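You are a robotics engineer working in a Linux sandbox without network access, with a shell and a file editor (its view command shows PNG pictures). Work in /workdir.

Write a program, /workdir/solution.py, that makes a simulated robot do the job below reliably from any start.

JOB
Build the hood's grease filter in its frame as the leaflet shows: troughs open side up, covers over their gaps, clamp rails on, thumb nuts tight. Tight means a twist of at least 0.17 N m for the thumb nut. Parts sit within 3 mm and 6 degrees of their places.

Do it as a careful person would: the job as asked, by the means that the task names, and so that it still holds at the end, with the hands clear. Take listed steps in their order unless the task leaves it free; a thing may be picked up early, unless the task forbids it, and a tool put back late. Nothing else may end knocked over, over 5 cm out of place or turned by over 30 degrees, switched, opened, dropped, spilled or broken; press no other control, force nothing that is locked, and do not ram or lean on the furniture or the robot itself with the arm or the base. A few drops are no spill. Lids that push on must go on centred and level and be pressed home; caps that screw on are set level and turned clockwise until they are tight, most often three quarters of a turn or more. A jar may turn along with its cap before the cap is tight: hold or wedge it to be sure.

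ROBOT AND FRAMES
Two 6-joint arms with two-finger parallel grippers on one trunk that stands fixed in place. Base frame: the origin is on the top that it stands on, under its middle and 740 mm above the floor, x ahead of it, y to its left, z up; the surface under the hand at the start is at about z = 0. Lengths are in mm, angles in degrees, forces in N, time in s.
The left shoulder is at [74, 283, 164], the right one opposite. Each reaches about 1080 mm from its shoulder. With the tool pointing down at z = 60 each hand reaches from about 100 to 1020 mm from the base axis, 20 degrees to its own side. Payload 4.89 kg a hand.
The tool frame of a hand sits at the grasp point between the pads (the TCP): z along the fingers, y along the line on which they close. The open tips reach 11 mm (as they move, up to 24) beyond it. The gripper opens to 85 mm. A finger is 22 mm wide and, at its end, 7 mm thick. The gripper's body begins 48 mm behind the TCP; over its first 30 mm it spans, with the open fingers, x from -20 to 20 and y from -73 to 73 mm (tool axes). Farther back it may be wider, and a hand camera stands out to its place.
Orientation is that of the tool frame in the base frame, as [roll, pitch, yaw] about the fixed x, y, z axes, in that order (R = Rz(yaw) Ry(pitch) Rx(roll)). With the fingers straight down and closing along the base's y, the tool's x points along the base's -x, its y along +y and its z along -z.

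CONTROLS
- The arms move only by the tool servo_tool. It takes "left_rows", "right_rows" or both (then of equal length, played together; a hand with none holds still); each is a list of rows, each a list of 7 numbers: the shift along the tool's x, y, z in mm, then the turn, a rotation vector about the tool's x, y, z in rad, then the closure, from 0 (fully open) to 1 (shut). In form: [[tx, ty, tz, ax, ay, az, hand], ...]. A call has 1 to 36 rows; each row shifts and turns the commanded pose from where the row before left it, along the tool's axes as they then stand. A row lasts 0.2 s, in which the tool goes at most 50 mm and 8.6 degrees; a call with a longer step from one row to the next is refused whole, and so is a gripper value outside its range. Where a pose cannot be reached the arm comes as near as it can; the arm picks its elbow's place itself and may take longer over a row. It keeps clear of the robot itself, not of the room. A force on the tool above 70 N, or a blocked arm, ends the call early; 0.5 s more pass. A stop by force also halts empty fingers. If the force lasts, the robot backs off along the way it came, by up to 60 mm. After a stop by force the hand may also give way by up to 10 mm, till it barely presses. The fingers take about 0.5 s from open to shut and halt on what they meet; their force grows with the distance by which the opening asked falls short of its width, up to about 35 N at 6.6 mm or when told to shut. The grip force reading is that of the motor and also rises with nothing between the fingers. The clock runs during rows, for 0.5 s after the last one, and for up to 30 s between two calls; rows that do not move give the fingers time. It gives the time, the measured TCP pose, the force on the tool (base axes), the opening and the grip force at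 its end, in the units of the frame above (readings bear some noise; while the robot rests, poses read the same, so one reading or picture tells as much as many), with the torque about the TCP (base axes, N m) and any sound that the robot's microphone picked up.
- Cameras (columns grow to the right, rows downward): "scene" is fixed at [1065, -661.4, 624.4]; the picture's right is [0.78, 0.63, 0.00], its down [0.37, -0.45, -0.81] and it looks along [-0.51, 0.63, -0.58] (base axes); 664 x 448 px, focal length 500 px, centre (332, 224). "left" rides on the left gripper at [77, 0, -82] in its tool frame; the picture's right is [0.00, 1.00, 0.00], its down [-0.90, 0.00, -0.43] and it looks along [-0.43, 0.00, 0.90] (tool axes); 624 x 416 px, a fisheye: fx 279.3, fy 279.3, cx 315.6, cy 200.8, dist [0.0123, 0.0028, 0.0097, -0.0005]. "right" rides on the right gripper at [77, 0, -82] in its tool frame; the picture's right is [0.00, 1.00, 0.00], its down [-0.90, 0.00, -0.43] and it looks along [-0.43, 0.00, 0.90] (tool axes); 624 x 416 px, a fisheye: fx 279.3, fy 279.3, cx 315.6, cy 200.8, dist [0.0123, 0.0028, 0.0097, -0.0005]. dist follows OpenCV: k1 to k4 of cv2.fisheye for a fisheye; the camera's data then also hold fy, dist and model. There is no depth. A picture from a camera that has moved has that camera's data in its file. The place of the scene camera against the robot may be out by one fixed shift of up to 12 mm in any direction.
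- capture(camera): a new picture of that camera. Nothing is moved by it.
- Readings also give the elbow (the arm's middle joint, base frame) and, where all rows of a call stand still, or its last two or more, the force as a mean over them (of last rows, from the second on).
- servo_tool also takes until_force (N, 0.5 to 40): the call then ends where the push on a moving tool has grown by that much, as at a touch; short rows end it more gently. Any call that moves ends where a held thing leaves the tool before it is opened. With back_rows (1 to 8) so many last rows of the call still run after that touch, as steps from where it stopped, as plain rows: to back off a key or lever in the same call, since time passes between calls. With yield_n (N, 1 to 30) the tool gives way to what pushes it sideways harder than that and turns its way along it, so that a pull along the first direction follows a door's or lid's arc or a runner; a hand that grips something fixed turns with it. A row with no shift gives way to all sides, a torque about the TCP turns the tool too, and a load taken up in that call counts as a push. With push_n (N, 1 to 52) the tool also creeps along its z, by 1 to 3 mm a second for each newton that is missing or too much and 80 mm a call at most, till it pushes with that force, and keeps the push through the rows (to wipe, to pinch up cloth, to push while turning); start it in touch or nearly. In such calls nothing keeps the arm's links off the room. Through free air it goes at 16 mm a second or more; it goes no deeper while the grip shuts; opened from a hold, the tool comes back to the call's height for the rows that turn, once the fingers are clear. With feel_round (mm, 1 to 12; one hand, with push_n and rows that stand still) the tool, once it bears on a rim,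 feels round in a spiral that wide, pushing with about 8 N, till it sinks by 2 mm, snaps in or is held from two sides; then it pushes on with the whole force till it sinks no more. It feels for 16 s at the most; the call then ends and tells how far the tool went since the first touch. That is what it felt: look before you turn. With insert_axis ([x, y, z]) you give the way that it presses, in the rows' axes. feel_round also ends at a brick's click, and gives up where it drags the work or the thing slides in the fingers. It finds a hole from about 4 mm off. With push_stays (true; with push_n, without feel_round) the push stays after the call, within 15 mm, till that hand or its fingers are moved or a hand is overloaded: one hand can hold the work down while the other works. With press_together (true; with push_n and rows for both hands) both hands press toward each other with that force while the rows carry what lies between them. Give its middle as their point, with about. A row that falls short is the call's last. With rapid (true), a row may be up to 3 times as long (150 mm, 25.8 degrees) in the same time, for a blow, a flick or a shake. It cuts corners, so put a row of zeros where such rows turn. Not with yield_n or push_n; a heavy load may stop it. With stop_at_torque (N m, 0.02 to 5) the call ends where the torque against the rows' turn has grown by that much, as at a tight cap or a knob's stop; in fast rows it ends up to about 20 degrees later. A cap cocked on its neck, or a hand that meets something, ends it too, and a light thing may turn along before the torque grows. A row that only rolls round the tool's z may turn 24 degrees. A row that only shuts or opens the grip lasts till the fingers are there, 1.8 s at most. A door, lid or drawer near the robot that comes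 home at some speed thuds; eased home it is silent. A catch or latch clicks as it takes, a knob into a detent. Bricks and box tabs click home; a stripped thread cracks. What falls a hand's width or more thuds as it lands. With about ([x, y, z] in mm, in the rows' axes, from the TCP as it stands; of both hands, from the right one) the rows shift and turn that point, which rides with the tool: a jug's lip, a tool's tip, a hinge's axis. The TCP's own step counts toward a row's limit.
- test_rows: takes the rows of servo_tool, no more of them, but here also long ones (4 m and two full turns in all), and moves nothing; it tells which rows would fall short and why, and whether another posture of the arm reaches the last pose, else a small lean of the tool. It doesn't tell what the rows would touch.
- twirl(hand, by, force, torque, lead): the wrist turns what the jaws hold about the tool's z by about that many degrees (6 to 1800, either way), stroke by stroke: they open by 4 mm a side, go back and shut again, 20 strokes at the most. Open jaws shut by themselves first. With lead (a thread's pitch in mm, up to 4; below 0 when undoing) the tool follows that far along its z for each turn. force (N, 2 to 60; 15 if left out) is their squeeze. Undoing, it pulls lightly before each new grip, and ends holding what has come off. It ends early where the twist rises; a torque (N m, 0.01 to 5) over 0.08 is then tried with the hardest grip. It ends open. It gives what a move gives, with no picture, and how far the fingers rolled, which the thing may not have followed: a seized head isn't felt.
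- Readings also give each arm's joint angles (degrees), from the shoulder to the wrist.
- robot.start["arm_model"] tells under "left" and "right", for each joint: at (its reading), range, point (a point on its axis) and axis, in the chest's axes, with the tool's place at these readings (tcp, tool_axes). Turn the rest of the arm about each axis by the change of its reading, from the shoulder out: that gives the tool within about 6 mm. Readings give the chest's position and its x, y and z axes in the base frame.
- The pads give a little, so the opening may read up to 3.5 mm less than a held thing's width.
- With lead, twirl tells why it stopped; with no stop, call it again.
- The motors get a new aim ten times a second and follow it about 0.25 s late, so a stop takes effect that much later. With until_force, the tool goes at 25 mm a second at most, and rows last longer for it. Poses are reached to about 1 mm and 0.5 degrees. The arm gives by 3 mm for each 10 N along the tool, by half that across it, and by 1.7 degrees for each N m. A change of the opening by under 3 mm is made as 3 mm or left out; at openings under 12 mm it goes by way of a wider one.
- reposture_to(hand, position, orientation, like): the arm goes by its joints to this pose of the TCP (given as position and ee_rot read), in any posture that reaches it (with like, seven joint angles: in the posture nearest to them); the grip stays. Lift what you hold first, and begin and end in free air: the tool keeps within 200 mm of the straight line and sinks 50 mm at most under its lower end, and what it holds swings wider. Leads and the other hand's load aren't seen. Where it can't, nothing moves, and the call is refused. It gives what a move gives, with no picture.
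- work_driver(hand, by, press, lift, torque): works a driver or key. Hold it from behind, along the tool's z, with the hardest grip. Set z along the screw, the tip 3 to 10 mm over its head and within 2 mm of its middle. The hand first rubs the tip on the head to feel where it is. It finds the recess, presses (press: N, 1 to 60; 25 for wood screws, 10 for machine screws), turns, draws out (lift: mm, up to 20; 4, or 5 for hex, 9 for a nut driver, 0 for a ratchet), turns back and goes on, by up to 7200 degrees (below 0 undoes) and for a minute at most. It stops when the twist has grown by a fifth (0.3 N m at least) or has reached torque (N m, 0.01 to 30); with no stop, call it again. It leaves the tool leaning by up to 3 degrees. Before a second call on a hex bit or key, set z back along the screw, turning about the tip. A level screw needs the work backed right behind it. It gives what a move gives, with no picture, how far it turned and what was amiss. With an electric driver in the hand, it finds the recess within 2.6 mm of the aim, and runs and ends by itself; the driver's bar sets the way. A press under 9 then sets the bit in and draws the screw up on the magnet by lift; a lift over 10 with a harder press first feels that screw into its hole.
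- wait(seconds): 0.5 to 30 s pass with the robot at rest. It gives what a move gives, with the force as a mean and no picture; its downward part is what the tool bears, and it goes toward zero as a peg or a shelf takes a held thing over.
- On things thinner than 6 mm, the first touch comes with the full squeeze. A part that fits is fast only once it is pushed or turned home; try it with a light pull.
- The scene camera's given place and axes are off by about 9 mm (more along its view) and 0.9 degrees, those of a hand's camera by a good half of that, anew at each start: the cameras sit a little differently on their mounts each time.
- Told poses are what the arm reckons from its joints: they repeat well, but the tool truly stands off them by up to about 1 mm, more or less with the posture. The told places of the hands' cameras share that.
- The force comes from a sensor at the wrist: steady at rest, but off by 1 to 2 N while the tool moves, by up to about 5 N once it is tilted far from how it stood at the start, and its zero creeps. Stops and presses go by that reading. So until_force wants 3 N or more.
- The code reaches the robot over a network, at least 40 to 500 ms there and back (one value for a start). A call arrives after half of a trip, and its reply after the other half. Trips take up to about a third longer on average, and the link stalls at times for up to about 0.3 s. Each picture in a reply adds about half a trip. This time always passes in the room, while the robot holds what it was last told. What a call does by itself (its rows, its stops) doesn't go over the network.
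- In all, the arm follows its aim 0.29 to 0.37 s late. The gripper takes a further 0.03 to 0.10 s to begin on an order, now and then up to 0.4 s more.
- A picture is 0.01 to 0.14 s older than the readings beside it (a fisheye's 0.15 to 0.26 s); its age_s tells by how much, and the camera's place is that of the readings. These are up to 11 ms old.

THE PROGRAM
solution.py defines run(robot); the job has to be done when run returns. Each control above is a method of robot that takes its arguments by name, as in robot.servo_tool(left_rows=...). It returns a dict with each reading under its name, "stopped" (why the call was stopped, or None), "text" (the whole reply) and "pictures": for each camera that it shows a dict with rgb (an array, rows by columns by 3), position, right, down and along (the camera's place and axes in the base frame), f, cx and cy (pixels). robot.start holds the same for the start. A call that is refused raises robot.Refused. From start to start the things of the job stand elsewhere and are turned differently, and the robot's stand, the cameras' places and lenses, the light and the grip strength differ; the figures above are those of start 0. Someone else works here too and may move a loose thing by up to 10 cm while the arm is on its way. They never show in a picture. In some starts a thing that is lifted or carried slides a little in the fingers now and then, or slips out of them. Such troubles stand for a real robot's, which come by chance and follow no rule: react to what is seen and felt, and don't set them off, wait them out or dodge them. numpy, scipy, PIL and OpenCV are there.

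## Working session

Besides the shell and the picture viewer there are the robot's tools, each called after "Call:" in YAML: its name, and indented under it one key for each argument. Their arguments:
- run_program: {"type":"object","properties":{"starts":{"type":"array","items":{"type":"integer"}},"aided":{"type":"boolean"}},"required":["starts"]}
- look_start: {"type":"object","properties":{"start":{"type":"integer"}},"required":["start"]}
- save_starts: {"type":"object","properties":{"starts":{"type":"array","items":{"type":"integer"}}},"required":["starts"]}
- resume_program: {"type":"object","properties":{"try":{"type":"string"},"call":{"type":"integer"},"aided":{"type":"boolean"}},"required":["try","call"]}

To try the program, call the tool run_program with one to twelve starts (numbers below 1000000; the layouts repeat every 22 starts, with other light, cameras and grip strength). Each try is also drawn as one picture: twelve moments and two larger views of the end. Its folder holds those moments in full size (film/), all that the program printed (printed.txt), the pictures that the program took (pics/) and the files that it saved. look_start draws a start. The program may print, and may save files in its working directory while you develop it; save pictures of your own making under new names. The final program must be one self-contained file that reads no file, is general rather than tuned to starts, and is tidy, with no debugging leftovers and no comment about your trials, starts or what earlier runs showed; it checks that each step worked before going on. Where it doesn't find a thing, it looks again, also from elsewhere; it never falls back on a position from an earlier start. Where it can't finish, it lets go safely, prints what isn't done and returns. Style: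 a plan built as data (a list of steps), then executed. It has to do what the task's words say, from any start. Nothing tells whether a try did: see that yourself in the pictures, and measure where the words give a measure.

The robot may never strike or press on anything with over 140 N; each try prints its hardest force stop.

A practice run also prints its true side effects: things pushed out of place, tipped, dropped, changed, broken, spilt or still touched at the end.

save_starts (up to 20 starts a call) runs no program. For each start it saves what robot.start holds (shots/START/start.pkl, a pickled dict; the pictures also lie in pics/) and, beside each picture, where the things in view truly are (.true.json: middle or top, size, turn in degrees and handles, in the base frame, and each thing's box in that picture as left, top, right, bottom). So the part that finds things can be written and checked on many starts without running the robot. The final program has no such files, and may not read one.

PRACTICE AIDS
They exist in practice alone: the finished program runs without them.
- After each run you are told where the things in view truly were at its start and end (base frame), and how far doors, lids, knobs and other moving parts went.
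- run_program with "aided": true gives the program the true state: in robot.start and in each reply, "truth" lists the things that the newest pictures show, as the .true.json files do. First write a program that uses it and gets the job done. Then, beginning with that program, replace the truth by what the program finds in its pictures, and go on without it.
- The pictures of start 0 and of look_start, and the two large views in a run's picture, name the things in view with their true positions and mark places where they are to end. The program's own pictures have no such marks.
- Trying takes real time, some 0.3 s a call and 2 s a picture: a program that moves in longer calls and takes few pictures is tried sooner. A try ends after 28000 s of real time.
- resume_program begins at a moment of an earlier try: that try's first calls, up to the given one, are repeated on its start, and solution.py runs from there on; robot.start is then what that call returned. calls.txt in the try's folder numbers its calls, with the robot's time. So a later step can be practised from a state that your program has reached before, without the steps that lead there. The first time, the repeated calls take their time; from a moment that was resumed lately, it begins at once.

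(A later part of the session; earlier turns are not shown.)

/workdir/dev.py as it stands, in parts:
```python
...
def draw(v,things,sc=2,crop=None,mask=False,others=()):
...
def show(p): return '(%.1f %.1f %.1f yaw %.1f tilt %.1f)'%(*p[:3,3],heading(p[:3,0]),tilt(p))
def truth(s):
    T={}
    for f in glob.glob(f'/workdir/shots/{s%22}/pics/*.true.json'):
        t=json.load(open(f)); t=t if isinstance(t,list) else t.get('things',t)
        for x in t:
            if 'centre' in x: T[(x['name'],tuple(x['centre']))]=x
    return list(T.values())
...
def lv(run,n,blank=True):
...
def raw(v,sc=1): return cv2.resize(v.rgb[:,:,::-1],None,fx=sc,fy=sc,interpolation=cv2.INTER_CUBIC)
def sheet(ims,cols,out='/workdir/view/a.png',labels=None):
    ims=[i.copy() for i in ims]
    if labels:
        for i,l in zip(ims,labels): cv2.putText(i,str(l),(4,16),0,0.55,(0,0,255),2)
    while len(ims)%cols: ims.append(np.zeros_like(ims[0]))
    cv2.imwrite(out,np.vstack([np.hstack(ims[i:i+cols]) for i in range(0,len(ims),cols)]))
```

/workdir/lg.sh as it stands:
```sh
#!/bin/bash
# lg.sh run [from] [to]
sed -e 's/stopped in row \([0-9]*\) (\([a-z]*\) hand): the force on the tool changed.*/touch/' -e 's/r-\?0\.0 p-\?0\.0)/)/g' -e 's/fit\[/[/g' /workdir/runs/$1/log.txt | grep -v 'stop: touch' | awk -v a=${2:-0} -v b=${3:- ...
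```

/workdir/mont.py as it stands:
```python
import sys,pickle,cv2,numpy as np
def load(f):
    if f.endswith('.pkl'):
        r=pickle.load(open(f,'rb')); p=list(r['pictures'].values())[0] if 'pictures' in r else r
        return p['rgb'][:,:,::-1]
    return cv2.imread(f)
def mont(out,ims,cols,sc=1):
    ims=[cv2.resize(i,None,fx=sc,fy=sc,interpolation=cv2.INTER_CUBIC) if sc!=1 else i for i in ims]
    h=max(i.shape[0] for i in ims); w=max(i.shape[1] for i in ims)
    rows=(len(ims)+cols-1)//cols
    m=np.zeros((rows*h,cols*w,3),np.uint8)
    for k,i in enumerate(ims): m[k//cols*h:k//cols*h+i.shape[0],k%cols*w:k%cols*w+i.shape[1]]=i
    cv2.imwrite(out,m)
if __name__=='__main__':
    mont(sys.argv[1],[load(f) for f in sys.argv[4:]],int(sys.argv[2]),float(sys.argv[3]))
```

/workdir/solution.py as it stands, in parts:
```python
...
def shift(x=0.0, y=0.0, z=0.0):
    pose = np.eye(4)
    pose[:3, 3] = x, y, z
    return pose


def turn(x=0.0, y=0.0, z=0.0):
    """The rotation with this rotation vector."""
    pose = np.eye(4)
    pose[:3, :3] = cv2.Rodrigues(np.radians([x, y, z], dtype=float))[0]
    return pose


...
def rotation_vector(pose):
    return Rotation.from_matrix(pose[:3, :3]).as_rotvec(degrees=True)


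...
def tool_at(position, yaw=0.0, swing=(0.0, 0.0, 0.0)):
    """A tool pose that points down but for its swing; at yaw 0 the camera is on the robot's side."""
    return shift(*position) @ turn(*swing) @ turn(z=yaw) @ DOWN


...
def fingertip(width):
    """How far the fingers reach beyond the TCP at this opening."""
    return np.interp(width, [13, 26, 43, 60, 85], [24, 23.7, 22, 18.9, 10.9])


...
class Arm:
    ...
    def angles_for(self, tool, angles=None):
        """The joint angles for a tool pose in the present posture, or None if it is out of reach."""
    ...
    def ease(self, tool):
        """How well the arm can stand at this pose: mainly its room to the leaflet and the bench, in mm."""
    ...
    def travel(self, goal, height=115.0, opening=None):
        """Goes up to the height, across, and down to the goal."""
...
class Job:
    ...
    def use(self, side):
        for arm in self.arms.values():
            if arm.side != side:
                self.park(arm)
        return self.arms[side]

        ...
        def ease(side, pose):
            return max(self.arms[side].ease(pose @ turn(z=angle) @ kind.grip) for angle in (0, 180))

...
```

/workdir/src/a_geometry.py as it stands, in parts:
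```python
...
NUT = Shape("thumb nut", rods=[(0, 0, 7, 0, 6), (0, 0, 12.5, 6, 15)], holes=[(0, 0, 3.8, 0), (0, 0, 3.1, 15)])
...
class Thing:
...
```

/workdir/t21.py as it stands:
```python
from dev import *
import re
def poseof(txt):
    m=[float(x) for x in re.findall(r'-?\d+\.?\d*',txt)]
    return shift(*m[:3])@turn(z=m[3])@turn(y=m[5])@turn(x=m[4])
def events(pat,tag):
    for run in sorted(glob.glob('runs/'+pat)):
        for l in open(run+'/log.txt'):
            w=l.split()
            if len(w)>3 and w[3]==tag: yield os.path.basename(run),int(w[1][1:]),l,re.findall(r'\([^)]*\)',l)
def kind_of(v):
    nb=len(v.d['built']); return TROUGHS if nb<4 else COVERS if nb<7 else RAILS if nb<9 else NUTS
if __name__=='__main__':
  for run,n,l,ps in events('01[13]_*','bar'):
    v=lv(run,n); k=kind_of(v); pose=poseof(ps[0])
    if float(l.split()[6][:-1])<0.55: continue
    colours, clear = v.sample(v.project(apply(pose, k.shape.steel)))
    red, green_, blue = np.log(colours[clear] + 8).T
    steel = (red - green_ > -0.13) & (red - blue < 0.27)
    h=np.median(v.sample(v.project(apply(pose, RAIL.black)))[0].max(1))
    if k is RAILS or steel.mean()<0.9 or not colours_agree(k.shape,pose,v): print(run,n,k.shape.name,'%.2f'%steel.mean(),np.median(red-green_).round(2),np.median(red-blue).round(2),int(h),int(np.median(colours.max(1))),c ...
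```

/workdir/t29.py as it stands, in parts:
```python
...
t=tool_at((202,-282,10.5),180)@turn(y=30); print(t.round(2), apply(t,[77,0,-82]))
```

```bash
cd /workdir && W=170 ./lg.sh 015_start1111 400 440;  W=170 ./lg.sh 015_start1111 522 610
```

```text
c404 p89 t678 nut [397.69, -11.53, 45.69] 0.01 [0.90 0.87 0.88] (397.5 -11.1 36.3 y89.6 )
c404 p89 t678 final nut (0.3 0.1 1.0 y-89.6 )
c404 p89 t678 DONE thumb nut 2
c407 p90 t684 scan
c409 p91 t687 scan thumb(466.6 -393.1 4.5 y0.0 )0.56
c411 p92 t689 scan thumb(395.9 -63.1 4.5 y0.0 )0.84 thumb(467.9 -390.1 4.5 y0.0 )0.74
c415 p94 t695 nut [396.17, -60.39, 10.6] 0.58 [0.81 0.82 0.82] (395.9 -67.3 5.5 y90.0 r0.2 p50.2)
c420 p96 t706 pre [0.00 0.00 0.00] (0.0 0.0 0.0 y0.0 )
c420 p96 t706 TROUBLE the thumb nut is not where it was
c423 p97 t712 scan thumb(395.2 -59.2 4.5 y0.0 )1.00
c427 p99 t718 nut [395.89, -59.51, 9.77] 0.35 [0.77 0.86 0.83] (395.4 -67.4 6.0 y90.0 r1.2 p50.1)
c431 p101 t727 pre [0.00 0.00 0.00] (-0.0 0.0 -0.0 y0.0 )
c431 p101 t727 TROUBLE the thumb nut is not where it was
c434 p102 t733 scan thumb(395.5 -58.9 4.5 y0.0 )1.00
c436 p103 t736 scan
c438 p104 t738 scan thumb(466.0 -391.6 4.5 y0.0 )0.53
c440 p105 t741 scan thumb(395.0 -62.9 4.5 y0.0 )0.83 thumb(467.0 -389.9 4.5 y0.0 )0.77
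c524 p113 t886 nut [589.09, 229.58, 45.03] 0.56 [0.88 0.89 0.88] (589.3 229.4 36.2 y89.6 )
c524 p113 t886 final nut (0.2 -0.4 -0.2 y-89.6 )
c524 p113 t886 DONE thumb nut 3
c526 p114 t890 scan
c528 p115 t893 scan
c530 p116 t895 scan thumb(395.9 -61.8 4.5 y0.0 )0.83
c532 p117 t898 scan
c534 p118 t901 scan thumb(394.4 -59.6 4.5 y0.0 )1.00
c537 p119 t908 scan
c539 p120 t910 scan
c544 p122 t921 nut [396.86, -60.27, 9.49] 0.06 [0.72 0.84 0.80] (395.5 -67.5 6.1 y90.0 r1.0 p50.0)
c549 p124 t930 pre [0.00 0.00 0.00] (0.0 -0.0 0.0 y-0.0 )
c549 p124 t930 TROUBLE the thumb nut is not where it was
c553 p125 t938 scan thumb(395.0 -59.2 4.5 y0.0 )1.00
c555 p126 t940 scan
c557 p127 t943 scan
c559 p128 t945 scan thumb(396.2 -61.9 4.5 y0.0 )0.82
c561 p129 t948 scan
c563 p130 t951 scan thumb(394.6 -59.9 4.5 y0.0 )1.00
c566 p131 t958 scan
c568 p132 t960 scan
c573 p134 t970 nut [397.54, -59.5, 8.41] 0.27 [0.84 0.84 0.84] (395.7 -67.7 6.2 y90.0 r0.8 p50.1)
c578 p136 t981 pre [0.00 0.00 0.00] (-0.0 0.0 0.0 y-0.0 )
c578 p136 t981 TROUBLE the thumb nut is not where it was
c581 p137 t987 scan thumb(395.7 -60.0 4.5 y0.0 )1.00
c583 p138 t990 scan
c585 p139 t993 scan
c587 p140 t995 scan thumb(395.5 -61.8 4.5 y0.0 )0.84
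c589 p141 t997 scan
c591 p142 t1001 scan thumb(394.8 -59.4 4.5 y0.0 )1.00
c594 p143 t1008 scan
c596 p144 t1010 scan
c601 p146 t1020 nut [395.67, -59.32, 11.77] 0.70 [0.77 0.78 0.78] (395.4 -67.6 6.4 y90.0 r1.2 p50.1)
c606 p148 t1030 pre [0.00 0.00 0.00] (0.0 0.0 0.0 y0.0 )
c606 p148 t1030 TROUBLE the thumb nut is not where it was
c609 p149 t1036 scan thumb(394.5 -59.2 4.5 y0.0 )1.00
```

```bash
cd /workdir && cat > t36.py <<'E'
from t21 import *
run='015_start1111'
nut=Thing(NUT,poseof('(395.5 -67.5 6.1 y90.0 r1.0 p50.0)'))
ims=[]
for n in (121,122,123,124):
    v=lv(run,n); print(n,show(v.d['tool']),v.d['width'],[show(t.pose) for t in v.loose])
    ims.append(draw(v,[nut],sc=1,mask=True))
sheet(ims,2)
E
python3 t36.py
```

```text
121 (393.8 -60.0 104.7 yaw -135.2 tilt 179.7) 36.0 []
122 (394.7 -59.0 104.8 yaw 145.0 tilt 179.8) 36.0 []
123 (510.5 -301.7 298.7 yaw 179.8 tilt 179.6) 84.8 []
124 (395.5 -46.6 47.8 yaw 88.8 tilt 159.9) 35.6 []
```

View /workdir/view/a.png

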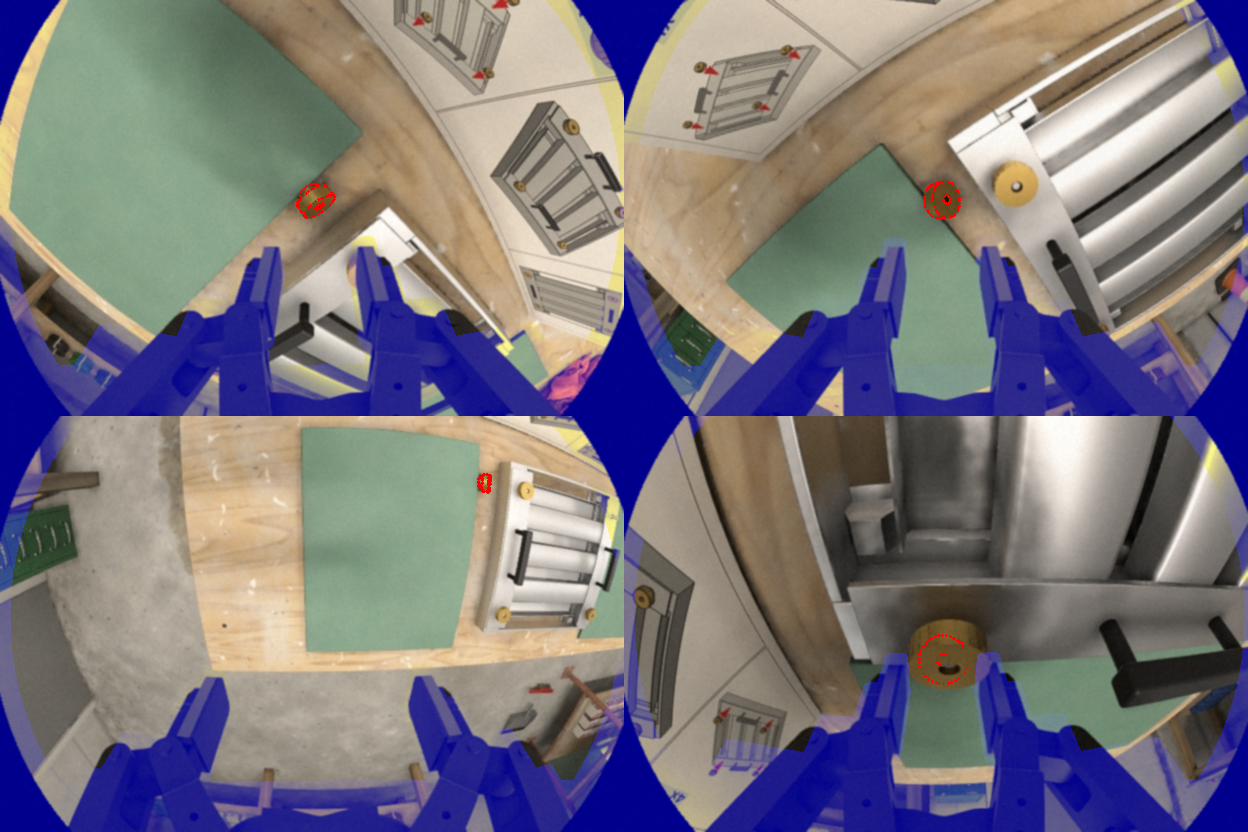

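```bash
cd /workdir && nproc && cat t29.py t7.py && W=170 ./lg.sh 015_start1114 | grep -v "stroke\|step" | tail -32; python3 - <<'E'
from dev import *
for s in range(22):
    T=truth(s)
    print(s,[(np.round(t['centre'][:2]).tolist()) for t in T if 'frame' in t['name']],[np.round(t['centre']).tolist() for t in T if 'nut' in t['name'] and t['centre'][0]<330])
E
```

```text
2
from t7 import *
a=A['right']; print(a.limits.T); print(a.pivots.round())
v=None
for f in sorted(glob.glob('runs/007_start14/*.pkl')):
    d=pickle.load(open(f,'rb'))
    for t in d.get('truth',[]):
        if t['name']=='leaflet': v=t
print(v)
L=shift(*v['centre'][:2],0)@turn(z=v['yaw']%180)@shift(0,-85,0) if v else None
a.leaflet=L
for z in (26,105):
  for pitch in (15,20,25,30,35,40):
    row=[]
    for yaw in range(0,360,30):
        t=tool_at((202,-282,10.5),yaw)@turn(y=pitch)@shift(z=10.5-z)
        q=a.angles_for(t)
        row.append('     .     ' if q is None else '%4.0f/%3.0f/%3.0f'%(a.ease(t),q[0],q[2]))
    print(z,pitch,' '.join(row))
t=tool_at((202,-282,10.5),180)@turn(y=30); print(t.round(2), apply(t,[77,0,-82]))
from dev import *
class R: pass
st=pickle.load(open('shots/6/start.pkl','rb')); r=R(); r.start=st
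A={s:Arm(r,s,dict(st)) for s in ('left','right')}
def P(x,z=None):
    c=x['centre']; return shift(c[0],c[1],x['foot_top_z'][0] if z is None else z)@turn(z=x['yaw'])
def layout(s):
    out={}
    for x in truth(s): out.setdefault(x['name'],[]).append(x)
    lf=out.get('leaflet'); L=None
    if lf:
        x=lf[0]; yaw=(x['yaw']%180); L=shift(*x['centre'][:2],0)@turn(z=yaw)@shift(0,-85,0)
    return out,L
if __name__=='__main__':
  for s in range(22):
    out,L=layout(s); F=P(out['filter frame'][0],0)
    for a in A.values(): a.leaflet=L
    def q(a,t):
        x=A[a].angles_for(t); return (np.nan,np.nan) if x is None else (x[0],A[a].leaflet_room(x))
    txt='L%d %s'%(s, 'no leaflet' if L is None else 'lf(%.0f %.0f %.0f)'%(L[0,3],L[1,3],heading(L[:3,0])))
    txt+=' | railpick '+' '.join('%.0f'%max(q('left',P(x)@turn(z=a)@RAILS.grip)[1] for a in (0,180)) for x in out['clamp rail'])
    txt+=' | trpick %.0f'%min(max(q('right',P(x)@turn(z=a)@TROUGHS.grip)[1] for a in (0,180)) for x in out['baffle trough'])
    txt+=' | cov q1 '+' '.join('%.1f/%.0f'%min(q('left',F@se@turn(z=a)@COVERS.grip) for a in (0,180)) for se in COVERS.seats)
    txt+=' | rail L '+' '.join('%.1f/%.0f'%min(q('left',F@se@turn(z=a)@RAILS.grip) for a in (0,180)) for se in RAILS.seats)
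    txt+=' R '+' '.join('%.0f/%.0f'%min(q('right',F@se@turn(z=a)@RAILS.grip) for a in (0,180)) for se in RAILS.seats)
    txt+=' | studs R '+' '.join('%.0f/%.0f'%q('right',tool_at(apply(F@se,[0,0,26]))) for se in NUTS.seats)
    print(txt)
c481 p94 t823 DONE thumb nut 2
  real 6280
c483 p95 t827 scan
c485 p96 t830 scan thumb(662.3 -466.2 4.5 y0.0 )0.75
c489 p98 t836 nut [663.58, -464.67, 15.66] 0.06 [0.90 0.90 0.90] (663.7 -465.3 2.0 y-179.9 r-1.3 p0.8)
c491 p99 t840 pre [0.79 0.88 0.85] (-1.7 -0.2 0.0 y-0.0 )
c496 p99 t847 grip 0.54 24.80
c499 p100 t856 held [1.00 0.98 0.98] (-0.8 -0.0 0.2 y-0.0 r0.0 p0.2)
c499 p100 t856 frame [0.67 0.68 0.68] (0.1 -0.1 -0.3 y-0.0 )
c501 p101 t858 held [1.00 0.93 0.94] (0.2 -0.1 -0.1 y-0.0 )
c501 p101 t858 frame [0.67 0.65 0.66] (-0.1 -0.2 -0.3 y0.0 )
c501 p101 t858 stud [1.00 0.75 0.81] (0.1 -0.2 -0.0 y-0.0 )
c506 p101 t865 set -2.15 [0.9, 0.4, -2.5] [-0.03, 0.04, 0.02]
c569 p103 t979 nut [585.09, 122.45, 47.87] 0.87 [0.82 0.66 0.71] (585.1 122.4 36.9 y82.1 )
c569 p103 t979 final nut (-0.0 0.0 0.4 y-82.1 )
c569 p103 t979 DONE thumb nut 3
  real 7823
c572 p104 t984 scan
c574 p105 t987 scan
c576 p106 t989 scan thumb(201.8 -281.5 4.5 y0.0 )0.96
c580 p108 t995 nut [199.34, -279.29, 9.01] 1.19 [0.96 0.80 0.85] (202.3 -280.9 2.1 y89.5 r0.3 p0.5)
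c584 p109 t1004 TROUBLE the right arm fell short of [ 213. -292.   45.]: None
c587 p109 t1007 TROUBLE the right arm fell short of [ 220. -292.  115.]: None
c589 p109 t1009 TROUBLE the right arm fell short of [ 220. -292.  115.]: None
c591 p109 t1011 TROUBLE the right arm fell short of [ 220. -292.  115.]: None
c593 p109 t1013 TROUBLE the right arm fell short of [ 220. -292.  115.]: None
c595 p109 t1015 TROUBLE the right arm fell short of [ 220. -292.  115.]: None
c597 p109 t1017 TROUBLE the right arm fell short of [ 220. -292.  115.]: None
c599 p109 t1019 TROUBLE the right arm fell short of [ 220. -292.  115.]: None
c601 p109 t1021 TROUBLE the right arm fell short of [ 220. -292.  115.]: None
c603 p109 t1023 TROUBLE the right arm fell short of [ 220. -292.  115.]: None
c605 p109 t1027 END real 8080 cpu 48
0 [[507.0, 16.0]] []
1 [[501.0, 8.0]] []
2 [[470.0, 10.0]] []
3 [[450.0, -4.0]] []
4 [[487.0, 7.0]] []
5 [[487.0, 105.0]] []
6 [[438.0, 18.0]] []
7 [[522.0, 12.0]] []
8 [[466.0, 96.0]] []
9 [[485.0, 11.0]] []
10 [[466.0, 16.0]] []
11 [[495.0, 110.0]] []
12 [[502.0, 56.0]] []
13 [[480.0, 3.0]] []
14 [[476.0, 15.0]] [[202.0, -282.0, 8.0]]
15 [[472.0, 46.0]] []
16 [[465.0, 14.0]] []
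17 [[469.0, -2.0]] []
18 [[456.0, 18.0]] []
19 [[449.0, 7.0]] []
20 [[484.0, 10.0]] []
21 [[454.0, -32.0]] []
```

```bash
cd /workdir && cat src/[a-z]_*.py > solution.py && cat >> solution.py <<'E'

def note(*a): pass
def run(robot):
    job = Job(robot)
    arm = job.use("right")
    arm.travel(tool_at((400, -300, 200)), opening=36)
    f = open("log.txt", "w")
    first = True
    for pitch in (0, 20, 30, 40, 50):
        for yaw in range(0, 360, 30):
            grip = tool_at((202, -282, 10.5), yaw) @ turn(y=pitch) @ shift(z=6 - fingertip(24))
            near = grip @ shift(z=-19)
            high = shift(z=115 - near[2, 3]) @ near
            rows, last = [], arm.pose
            for p in (tool_at((400, -300, 200), yaw / 2 if yaw <= 180 else (yaw - 360) / 2), high, near, grip):
                step, last = inv(last) @ p, p
                rows.append([float(x) for x in [*step[:3, 3], *np.radians(rotation_vector(step)), arm.closure]])
            out = robot.test_rows(right_rows=rows)
            if first:
                print({k: v for k, v in out.items() if k != "pictures"}, file=f); first = False
            q = arm.angles_for(grip)
            print(pitch, yaw, None if q is None else q.round(), round(arm.ease(grip)), repr(out["text"]), file=f, flush=True)
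E
```

```text
(no output)
```

Call:
run_program:
  starts: [14]
  aided: true

```text
start 14: the program ran to its end; ended at 19 s after 62 calls; force stops 0; side effects: none; picture: runs/016_start14/film.png
truly, at the start (base frame, mm): filter frame middle [476.0, 15.0, 24.0], turned 82.0 degrees; baffle trough middle [571.0, -295.0, 17.0], turned 90.0 degrees; baffle trough middle [505.0, -295.0, 17.0], turned 90.0 degrees; baffle trough middle [439.0, -295.0, 17.0], turned 90.0 degrees; baffle trough middle [373.0, -295.0, 17.0], turned 90.0 degrees; baffle cover middle [501.0, 346.0, 17.0], turned 91.0 degrees; baffle cover middle [435.0, 345.0, 17.0], turned 91.0 degrees; baffle cover middle [369.0, 343.0, 17.0], turned 91.0 degrees; clamp rail middle [678.0, 342.0, 24.0], turned -95.0 degrees; clamp rail middle [567.0, 347.0, 26.0], turned 91.0 degrees; thumb nut middle [202.0, -282.0, 8.0], turned 89.0 degrees; thumb nut middle [664.0, -467.0, 8.0], turned -121.0 degrees; thumb nut middle [678.0, -194.0, 10.0], turned -149.0 degrees; thumb nut middle [665.0, -86.0, 8.0], turned 76.0 degrees; cover board middle [501.0, 346.0, 4.0], turned 91.0 degrees; trough board middle [505.0, -295.0, 4.0], turned 90.0 degrees
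truly, at the end (base frame, mm): filter frame middle [476.0, 15.0, 24.0], turned 82.0 degrees; baffle trough middle [571.0, -295.0, 17.0], turned 90.0 degrees; baffle trough middle [505.0, -295.0, 17.0], turned 90.0 degrees; baffle trough middle [439.0, -295.0, 17.0], turned 90.0 degrees; baffle trough middle [373.0, -295.0, 17.0], turned 90.0 degrees; baffle cover middle [501.0, 346.0, 17.0], turned 91.0 degrees; baffle cover middle [435.0, 345.0, 17.0], turned 91.0 degrees; baffle cover middle [369.0, 343.0, 17.0], turned 91.0 degrees; clamp rail middle [678.0, 342.0, 24.0], turned -95.0 degrees; clamp rail middle [567.0, 347.0, 26.0], turned 91.0 degrees; thumb nut middle [202.0, -282.0, 8.0], turned 89.0 degrees; thumb nut middle [664.0, -467.0, 8.0], turned -121.0 degrees; thumb nut middle [678.0, -194.0, 10.0], turned -149.0 degrees; thumb nut middle [665.0, -86.0, 8.0], turned 76.0 degrees; trough board middle [505.0, -295.0, 4.0], turned 90.0 degrees; leaflet middle [184.0, -24.0, 133.0], turned 92.0 degrees
```

```bash
cd /workdir && head -3 runs/016_start14/log.txt | cut -c1-900; tail -n +2 runs/016_start14/log.txt | cut -c1-60,61-230 | sed -e 's/  */ /g' | awk '{print substr($0,1,200)}' | awk 'NR>12'
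```

```text
{'stopped': None, 'text': "right hand would fall short: row 2, 3, 4 (row 2: the arm would meet the robot's body; short by 20.0 mm and 0.0 degrees; no clear posture reaches the last pose from here; it does with the tool turned by [-11.0, 11.0, 0.0] degrees about the base axes)", 'right hand would fall short': "row 2, 3, 4 (row 2: the arm would meet the robot's body; short by 20.0 mm and 0.0 degrees; no clear posture reaches the last pose from here; it does with the tool turned by [-11.0, 11.0, 0.0] degrees about the base axes)", 'truth': [{'name': 'filter frame', 'centre': [476.0, 15.0, 24.0], 'size': [282.0, 268.0, 48.0], 'yaw': 82.0, 'tilt': 0, 'foot_top_z': [0.0, 48.0]}, {'name': 'baffle trough', 'centre': [571.0, -295.0, 17.0], 'size': [196.0, 40.0, 18.0], 'yaw': 90.0, 'tilt': 0, 'foot_top_z': [8.0, 26.0]}, {'name': 'baffle trough', 'centre': [505.0, -295.0, 17.0], 'size': [196.0, 40.
0 0 None -1000 "right hand would fall short: row 2, 3, 4 (row 2: the arm would meet the robot's body; short by 20.0 mm and 0.0 degrees; no clear posture reaches the last pose from here; it does with the tool turned by [-11.0, 11.0, 0.0] degrees about the base axes)"
0 30 None -1000 "right hand would fall short: row 2, 3, 4 (row 2: the arm would meet the robot's body; short by 9.0 mm and 1.0 degrees; no clear posture reaches the last pose from here; it does with the tool turned by [-14.0, 4.0, 0.0] degrees about the base axes)"
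20 0 [ 1. -19. 154. 115. 90. 1.] 25 'every row is in reach'
20 30 [ 12. -15. 152. 118. 96. -17.] 25 'every row is in reach'
20 60 [ 21. -14. 153. 123. 102. -37.] 24 'every row is in reach'
20 90 [ 28. -16. 156. 131. 108. -60.] 24 'every row is in reach'
20 120 None -1000 "right hand would fall short: row 3, 4 (row 3: the arm would meet the robot's body; short by 7.0 mm and 0.0 degrees; no clear posture reaches the last pose from here; it does with th
20 150 None -1000 "right hand would fall short: row 3, 4 (row 3: the arm would meet the robot's body; short by 61.0 mm and 0.0 degrees; another posture of the arm reaches the last pose)"
20 180 None -1000 "right hand would fall short: row 2, 3, 4 (row 2: the arm would meet the robot's body; short by 24.0 mm and 9.0 degrees; no clear posture reaches the last pose from here; it does wit
20 210 None -1000 "right hand would fall short: row 2, 3, 4 (row 2: the arm would meet the robot's body; short by 70.0 mm and 24.0 degrees; no clear posture reaches the last pose from here; it does wi
20 240 None -1000 "right hand would fall short: row 2, 3, 4 (row 2: the arm would meet the robot's body; short by 72.0 mm and 21.0 degrees; no clear posture reaches the last pose from here; it does wi
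20 270 None -1000 "right hand would fall short: row 2, 3, 4 (row 2: the arm would meet the robot's body; short by 57.0 mm and 13.0 degrees; no clear posture reaches the last pose from here; it does wi
20 300 None -1000 "right hand would fall short: row 2, 3, 4 (row 2: the arm would meet the robot's body; short by 30.0 mm and 5.0 degrees; no clear posture reaches the last pose from here; it does wit
20 330 [-11. -28. 158. 111. 84. 18.] 25 "right hand would fall short: row 3, 4 (row 3: the arm would meet the robot's body; short by 53.0 mm and 0.0 degrees; no clear posture reaches the last pose fro
30 0 [ 1. -9. 149. 110. 90. 1.] 25 'every row is in reach'
30 30 [ 14. -5. 146. 112. 98. -14.] 25 'every row is in reach'
30 60 [ 26. -5. 147. 116. 106. -30.] 24 'every row is in reach'
30 90 [ 36. -7. 151. 126. 114. -50.] 24 'every row is in reach'
30 120 [ 42. -11. 159. 142. 119. -76.] 24 'every row is in reach'
30 150 None -1000 "right hand would fall short: row 3, 4 (row 3: the arm would meet the robot's body; short by 71.0 mm and 0.0 degrees; another posture of the arm reaches the last pose)"
30 180 None -1000 "right hand would fall short: row 2, 3, 4 (row 2: the arm would meet the robot's body; short by 58.0 mm and 23.0 degrees; no clear posture reaches the last pose from here; it does wi
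30 210 None -1000 "right hand would fall short: row 2, 3, 4 (row 2: the arm would meet the robot's body; short by 95.0 mm and 33.0 degrees; no clear posture reaches the last pose from here; it does wi
30 240 None -1000 "right hand would fall short: row 2, 3, 4 (row 2: the arm would meet the robot's body; short by 89.0 mm and 26.0 degrees; no clear posture reaches the last pose from here; it does wi
30 270 None -1000 "right hand would fall short: row 2, 3, 4 (row 2: the arm would meet the robot's body; short by 69.0 mm and 17.0 degrees; no clear posture reaches the last pose from here; it does wi
30 300 None -1000 "right hand would fall short: row 2, 3, 4 (row 2: the arm would meet the robot's body; short by 35.0 mm and 7.0 degrees; no clear posture reaches the last pose from here; it does wit
30 330 [-14. -17. 154. 108. 82. 14.] 25 "right hand would fall short: row 4 (row 4: the arm would meet the robot's body; short by 15.0 mm and 0.0 degrees; no clear posture reaches the last pose from h
40 0 [ 1. 0. 143. 104. 90. 1.] 25 'every row is in reach'
40 30 [ 16. 4. 140. 104. 99. -11.] 25 'every row is in reach'
40 60 [ 30. 4. 141. 109. 109. -24.] 25 'every row is in reach'
40 90 [ 42. 1. 146. 118. 119. -41.] 24 'every row is in reach'
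40 120 [ 51. -2. 156. 137. 127. -64.] 24 'every row is in reach'
40 150 None -1000 "right hand would fall short: row 3, 4 (row 3: the arm would meet the robot's body; short by 74.0 mm and 0.0 degrees; another posture of the arm reaches the last pose)"
40 180 None -1000 "right hand would fall short: row 2, 3, 4 (row 2: the arm would meet the robot's body; short by 82.0 mm and 33.0 degrees; no clear posture reaches the last pose from here; it does wi
40 210 None -1000 "right hand would fall short: row 2, 3, 4 (row 2: the arm would meet the robot's body; short by 113.0 mm and 40.0 degrees; no clear posture reaches the last pose from here)"
40 240 None -1000 "right hand would fall short: row 2, 3, 4 (row 2: the arm would meet the robot's body; short by 101.0 mm and 32.0 degrees; no clear posture reaches the last pose from here)"
40 270 None -1000 "right hand would fall short: row 2, 3, 4 (row 2: the arm would meet the robot's body; short by 77.0 mm and 21.0 degrees; no clear posture reaches the last pose from here)"
40 300 [-38. -23. 160. 98. 76. 17.] 25 "right hand would fall short: row 2, 3, 4 (row 2: the arm would meet the robot's body; short by 39.0 mm and 9.0 degrees; no clear posture reaches the last pose f
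40 330 [-17. -7. 150. 104. 81. 10.] 25 'every row is in reach'
50 0 [ 1. 9. 138. 98. 89. 0.] 25 'every row is in reach'
50 30 [ 17. 12. 134. 97. 100. -8.] 25 'every row is in reach'
50 60 [ 32. 12. 135. 101. 111. -19.] 25 'every row is in reach'
50 90 [ 46. 10. 141. 110. 122. -32.] 24 'every row is in reach'
50 120 None -1000 'every row is in reach'
50 150 None -1000 "right hand would fall short: row 3, 4 (row 3: the arm would meet the robot's body; short by 66.0 mm and 0.0 degrees; another posture of the arm reaches the last pose)"
50 180 None -1000 "right hand would fall short: row 2, 3, 4 (row 2: the arm would meet the robot's body; short by 99.0 mm and 41.0 degrees; no clear posture reaches the last pose from here; it does wi
50 210 None -1000 "right hand would fall short: row 2, 3, 4 (row 2: the arm would meet the robot's body; short by 127.0 mm and 47.0 degrees; no clear posture reaches the last pose from here)"
50 240 None -1000 "right hand would fall short: row 2, 3, 4 (row 2: the arm would meet the robot's body; short by 110.0 mm and 37.0 degrees; no clear posture reaches the last pose from here)"
50 270 None -1000 "right hand would fall short: row 2, 3, 4 (row 2: the arm would meet the robot's body; short by 82.0 mm and 26.0 degrees; no clear posture reaches the last pose from here; it does wi
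50 300 [-41. -10. 157. 99. 76. 12.] 25 "right hand would fall short: row 2, 3, 4 (row 2: the arm would meet the robot's body; short by 39.0 mm and 11.0 degrees; no clear posture reaches the last pose 
50 330 [-18. 3. 146. 99. 81. 8.] 25 'every row is in reach'
```

```bash
cd /workdir && W=200 ./lg.sh 015_start1109 | grep -v "stroke\|step\|frame \[\|held\|  real" | sed -n '6,110p' | cut -c1-190
```

```text
c16 p7 t33 DONE survey by the right hand
c20 p9 t42 scan troug(442.7 -313.1 8.6 y87.3 r0.7 p0.0)0.91 troug(377.0 -309.9 9.5 y87.4 r0.3 p0.0)0.85 troug(574.0 -319.4 9.6 y87.4 r-1.2 p-0.0)0.82 troug(507.8 -316.2 9.8 y87.2 r-0.8 p0.1)
c22 p10 t46 bar [0.93 1.00 0.94] (441.8 -312.6 8.7 y87.3 ) (-323.4 43.5 8.7 y-2.9 )
c24 p11 t49 pre [0.97 0.97 0.97] (-0.4 -0.3 0.0 y-0.1 )
c29 p11 t56 grip 0.82 40.10
c38 p13 t69 set 0.42 [0.8, 0.8, 1.0] [-0.16, 0.04, 0.04]
c43 p14 t79 bar [0.83 1.00 0.84] (574.7 10.6 4.3 y-89.7 ) (-0.2 -89.9 4.2 y-180.0 )
c43 p14 t79 down [0.87 1.00 0.88] (0.0 0.1 1.2 y0.0 r-0.2 p-0.0)
c43 p14 t79 DONE trough 1
c48 p16 t89 bar [0.95 1.00 0.96] (376.4 -310.4 8.5 y87.2 ) (-320.4 109.8 8.4 y-3.0 )
c50 p17 t92 pre [0.89 0.76 0.88] (-0.3 0.1 0.0 y-0.0 )
c55 p17 t98 grip 0.68 40.10
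c62 p19 t110 set 0.29 [-0.3, 0.3, 0.3] [0.11, -0.04, 0.02]
c67 p20 t116 bar [0.88 1.00 0.89] (515.0 10.6 4.8 y90.0 ) (0.1 -30.1 4.6 y-0.2 )
c67 p20 t116 down [0.92 1.00 0.93] (0.0 -0.1 1.2 y-0.2 r-0.2 p-0.0)
c67 p20 t116 DONE trough 2
c72 p22 t125 bar [0.92 1.00 0.93] (574.0 -319.7 8.6 y87.2 ) (-330.4 -88.3 8.4 y-2.9 )
c74 p23 t128 pre [0.82 1.00 0.84] (-0.3 -0.1 0.0 y-0.0 )
c79 p23 t135 grip 0.57 40.10
c81 p23 t137 TROUBLE the trough has left the right hand
c84 p24 t142 scan troug(508.6 -315.9 7.7 y87.1 r-8.5 p1.0)0.89 troug(565.8 -296.7 10.2 y87.7 r-1.3 p-0.0)0.83
c86 p25 t146 scan
c88 p26 t152 bar [0.96 1.00 0.96] (508.2 -316.8 8.0 y87.3 ) (-327.7 -22.7 8.0 y-2.9 )
c90 p27 t154 pre [0.85 0.85 0.85] (-0.1 -0.0 0.0 y-0.1 )
c94 p27 t160 TROUBLE the fingers met something on their way down to the trough
c98 p28 t166 scan troug(562.1 -294.4 18.4 y86.6 r-4.4 p2.6)0.83 troug(507.8 -316.1 9.2 y87.2 r-0.7 p0.0)0.83
c100 p29 t170 scan
c102 p30 t176 bar [0.89 1.00 0.90] (566.0 -297.7 9.0 y87.7 ) (-309.0 -80.4 9.0 y-2.4 )
c104 p31 t178 pre [0.82 0.97 0.83] (-0.1 -0.4 0.0 y-0.1 )
c110 p31 t186 grip 6.06 40.10
c118 p33 t198 set 0.51 [-0.7, -0.8, 5.1] [-0.1, -0.08, -0.01]
c123 p34 t204 bar [0.93 1.00 0.93] (454.5 10.2 5.2 y90.1 ) (0.1 30.4 4.8 y-0.0 )
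c123 p34 t204 down [0.95 1.00 0.96] (0.0 0.4 1.2 y-0.0 r-0.2 p-0.0)
c123 p34 t204 DONE trough 3
c128 p36 t213 scan troug(507.8 -316.4 9.0 y87.4 r-0.8 p0.0)0.80
c130 p37 t215 scan troug(507.3 -315.8 9.2 y87.3 r-0.5 p0.0)0.87
c132 p38 t217 scan troug(507.6 -316.3 9.4 y87.4 r-11.4 p-0.1)0.86
c134 p39 t220 scan troug(507.5 -316.4 10.0 y87.3 r-11.4 p-0.0)0.82
c136 p40 t224 scan
c138 p41 t228 bar [0.96 1.00 0.96] (508.1 -316.5 8.3 y87.3 ) (-326.8 -22.5 7.9 y-2.9 )
c140 p42 t231 pre [0.84 1.00 0.86] (-0.4 -0.1 0.0 y-0.1 )
c142 p42 t234 grip 1.07 40.10
c148 p44 t244 set 0.31 [0.8, 0.0, 0.7] [0.05, 0.08, 0.01]
c153 p45 t251 bar [0.88 1.00 0.88] (395.4 10.5 4.4 y90.0 ) (0.3 89.4 4.0 y-0.1 )
c153 p45 t251 down [0.88 1.00 0.89] (0.1 -0.6 1.1 y-0.1 r-0.1 p-0.0)
c153 p45 t251 DONE trough 4
c158 p47 t262 scan cover(438.0 314.9 9.5 y90.0 r-0.0 p0.1)1.00 cover(503.5 314.8 9.1 y89.8 )1.00 cover(370.7 282.0 9.5 y97.2 r-0.0 p0.2)1.00 clamp(570.1 315.1 8.1 y89.9 r0.1 p0.1)0.79
c160 p48 t266 bar [0.87 1.00 0.90] (438.8 316.4 5.8 y89.8 r-0.0 p-3.1) (306.0 45.2 5.4 y-0.4 r-0.0 p-3.1)
c162 p49 t270 bar [0.80 0.75 0.79] (438.9 315.1 8.6 y89.8 ) (304.7 45.1 8.2 y-0.3 )
c164 p50 t280 pre [0.79 1.00 0.82] (-0.9 -0.6 -0.0 y0.3 )
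c169 p50 t286 grip 0.79 40.10
c171 p50 t289 TROUBLE the cover has left the left hand
c175 p51 t295 scan cover(503.9 315.1 8.7 y90.1 r-0.1 p-0.1)1.00 cover(370.6 282.4 8.4 y96.9 r-0.0 p-0.3)0.98 cover(453.0 262.8 8.7 y89.9 r-0.1 p0.0)0.97 clamp(570.8 315.8 7.1 y90.1 r-0.0 p-0
c177 p52 t298 scan cover(453.0 261.8 9.5 y89.8 r-0.1 p-0.6)1.86 cover(373.9 269.8 25.7 y97.2 r-0.1 p1.8)0.88
c179 p53 t304 bar [0.80 1.00 0.84] (453.0 263.2 8.0 y90.0 ) (251.7 30.5 8.0 y-0.2 )
c181 p54 t307 pre [0.85 1.00 0.87] (-0.4 -0.1 -0.0 y0.0 )
c187 p54 t314 grip 6.32 40.10
c196 p56 t328 set 0.39 [0.5, 0.0, 0.6] [0.17, 0.14, 0.04]
c201 p57 t333 bar [0.91 1.00 0.93] (544.2 11.4 15.8 y-89.8 ) (-1.1 -59.7 15.4 y-180.0 )
c201 p57 t333 down [0.90 1.00 0.92] (0.2 0.3 0.3 y0.0 r-0.0 p-0.1)
c201 p57 t333 DONE cover 1
c205 p59 t340 bar [0.68 1.00 0.76] (504.5 315.7 8.1 y90.0 ) (303.4 -20.9 7.7 y-0.1 )
c207 p60 t347 pre [0.89 1.00 0.91] (-1.6 0.3 -0.0 y-0.1 )
c212 p60 t354 grip 0.90 40.10
c219 p62 t364 set -1.57 [0.8, 0.1, 1.8] [-0.32, 0.17, 0.01]
c224 p63 t369 bar [0.86 0.89 0.87] (485.3 12.4 15.8 y89.9 ) (1.4 -0.4 15.5 y-0.4 )
c224 p63 t369 down [0.94 0.89 0.93] (0.1 0.6 2.7 y-0.3 r-0.1 p0.1)
c224 p63 t369 DONE cover 2
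c228 p65 t377 bar [0.81 0.75 0.79] (373.5 262.6 25.5 y96.8 ) (252.0 110.3 25.2 y6.6 )
c230 p66 t381 bar [0.93 0.83 0.91] (370.7 282.5 8.3 y96.8 ) (272.0 113.0 8.0 y6.6 )
c232 p67 t390 pre [1.00 1.00 1.00] (-0.6 -0.1 -0.0 y0.2 )
c237 p67 t397 grip 0.60 40.10
c246 p69 t412 set -0.61 [0.4, 0.4, 0.8] [0.01, 0.1, 0.07]
c251 p70 t418 bar [0.92 1.00 0.94] (423.3 10.8 15.5 y90.1 ) (-0.1 61.4 15.0 y-0.0 )
c251 p70 t418 down [0.96 0.94 0.96] (-0.1 0.5 1.1 y-0.2 )
c251 p70 t418 DONE cover 3
c255 p72 t426 bar [0.82 0.82 0.82] (570.6 315.5 8.1 y89.9 ) (304.1 -86.9 7.6 y-0.2 )
c257 p73 t428 pre [0.74 0.70 0.73] (-0.4 0.2 0.0 y0.0 )
c262 p73 t434 grip 0.83 11.90
c271 p75 t448 set 1.09 [0.1, -0.4, -1.8] [0.07, -0.07, 0.0]
c275 p76 t452 bar [0.68 0.53 0.63] (485.0 132.3 31.6 y179.9 ) (121.2 -0.3 31.7 y89.7 )
c275 p76 t452 down [0.78 0.51 0.68] (-0.2 -0.1 1.0 y-0.3 r-0.1 p0.0)
c278 p77 t461 pre [0.66 0.48 0.60] (-0.6 0.0 0.0 y-0.1 )
c283 p77 t467 grip 0.79 11.90
c292 p79 t479 set 0.27 [0.6, 0.8, 0.0] [-0.09, -0.02, 0.01]
c296 p80 t483 bar [0.70 0.60 0.66] (485.7 -109.5 32.4 y179.9 ) (-120.6 -0.5 32.0 y89.8 )
c296 p80 t483 down [0.70 0.63 0.68] (-0.4 -0.4 0.6 y-0.2 r-0.1 p0.0)
c296 p80 t483 DONE clamp rail 1
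c301 p82 t493 scan
c303 p83 t495 scan
c305 p84 t497 scan
c307 p85 t500 scan
c309 p86 t503 scan
c309 p86 t503 TROUBLE no clamp rail is to be seen
c311 p87 t505 scan
c313 p88 t508 scan
c315 p89 t510 scan
c317 p90 t512 scan clamp(683.2 297.6 7.9 y89.8 r-0.2 p-0.2)0.70
c319 p91 t515 scan
c321 p92 t518 scan
c323 p93 t522 bar [0.85 0.74 0.81] (679.2 298.4 5.3 y88.3 r14.3 p0.1) (286.5 -195.3 5.3 y-1.9 r14.3 p0.1)
c325 p94 t526 bar [0.87 0.65 0.78] (679.5 298.6 6.7 y88.2 r13.9 p0.8) (286.7 -195.6 6.7 y-1.9 r13.9 p0.8)
c327 p95 t539 pre [0.70 0.68 0.69] (-0.6 0.3 -0.0 y0.1 )
c332 p95 t546 grip 0.51 11.90
c341 p97 t560 set 0.24 [0.2, 0.7, -2.2] [-0.05, -0.02, 0.04]
```

```bash
cd /workdir && ls runs/015_start1109 | grep -v "^v\|^state" ; sed -n '78,112p' runs/015_start1109/calls.txt | cut -c1-200; grep -n "^c9[0-9] \|^c10[0-9] \|^c18[0-9] " runs/015_start1109/log.txt | cut -c1-260
```

```text
calls.txt
film
film.png
log.txt
model.pkl
pics
printed.txt
solution.py
78 133.5 s servo_tool
79 134.6 s servo_tool
80 135.9 s servo_tool
81 137.4 s servo_tool
82 138.6 s servo_tool
83 142.3 s servo_tool
84 142.5 s capture
85 145.7 s servo_tool
86 145.7 s capture
87 151.6 s servo_tool
88 151.7 s capture
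89 154.3 s servo_tool
90 154.4 s capture
91 155.6 s servo_tool
92 156.7 s servo_tool
93 157.8 s servo_tool
94 159.6 s servo_tool
95 161.4 s servo_tool
96 162.8 s servo_tool
97 166.3 s servo_tool
98 166.4 s capture
99 170.0 s servo_tool
100 170.1 s capture
101 175.9 s servo_tool
102 175.9 s capture
103 178.3 s servo_tool
104 178.4 s capture
105 179.6 s servo_tool
106 180.7 s servo_tool
107 182.0 s servo_tool
108 183.8 s servo_tool
109 185.1 s servo_tool
110 186.3 s servo_tool
111 187.6 s servo_tool
112 190.8 s servo_tool
45:c90 p27 t154 pre fit[0.85 0.85 0.85] (-0.1 -0.0 0.0 y-0.1 r-0.0 p0.0)
46:c94 p27 t160   stop: stopped in row 6 (right hand): the force on the tool changed by as much as was asked; the commanded pose now lies on the row's line, as far along as the tool got
47:c94 p27 t160 TROUBLE the fingers met something on their way down to the trough
48:c98 p28 t166 scan troug(562.1 -294.4 18.4 y86.6 r-4.4 p2.6)0.83 troug(507.8 -316.1 9.2 y87.2 r-0.7 p0.0)0.83
49:c100 p29 t170 scan
50:c102 p30 t176 bar fit[0.89 1.00 0.90] (566.0 -297.7 9.0 y87.7 r-0.0 p-0.0) (-309.0 -80.4 9.0 y-2.4 r-0.0 p-0.0)
51:c104 p31 t178 pre fit[0.82 0.97 0.83] (-0.1 -0.4 0.0 y-0.1 r-0.0 p0.0)
52:c108 p31 t184   stop: stopped in row 6 (right hand): the force on the tool changed by as much as was asked; the commanded pose now lies on the row's line, as far along as the tool got
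92:c181 p54 t307 pre fit[0.85 1.00 0.87] (-0.4 -0.1 -0.0 y0.0 r0.0 p0.0)
93:c185 p54 t312   stop: stopped in row 6 (left hand): the force on the tool changed by as much as was asked; the commanded pose now lies on the row's line, as far along as the tool got
94:c187 p54 t314 grip 6.32 40.10
```

```bash
cd /workdir && cat > t36.py <<'E'
from t21 import *
run='015_start1109'
ims=[]
for n in (27,31,54,42):
    v=lv(run,n); print(n,show(v.d['tool']),v.d['width'],[(t['name'][7:12],t['centre'],t['yaw'],t['tilt']) for t in v.truth if 'baffle' in t['name'] and norm(np.array(t['centre'][:2])-v.d['tool'][:2,3])<120])
    ims.append(raw(v))
sheet(ims,2)
E
python3 t36.py; grep -h " grip " runs/015_*/log.txt | awk '{print int($5)}' | sort -n | uniq -c
```

```text
27 (508.4 -306.7 51.9 yaw 87.4 tilt 179.7) 52.4 [('troug', [566.0, -297.0, 17.0], 88.0, 0), ('troug', [508.0, -316.0, 17.0], 87.0, 0)]
31 (566.2 -287.5 53.0 yaw 87.8 tilt 179.7) 52.4 [('troug', [566.0, -297.0, 17.0], 88.0, 0), ('troug', [508.0, -316.0, 17.0], 87.0, 0)]
54 (453.4 239.1 53.9 yaw -90.1 tilt 179.6) 45.6 [('cover', [505.0, 315.0, 17.0], 90.0, 0), ('cover', [454.0, 262.0, 17.0], 90.0, 0), ('cover', [371.0, 282.0, 17.0], -83.0, 0)]
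42 (508.3 -306.9 52.4 yaw 87.3 tilt 179.9) 52.4 [('troug', [508.0, -316.0, 17.0], 87.0, 0)]
    145 0
     19 1
      1 4
      2 6
```

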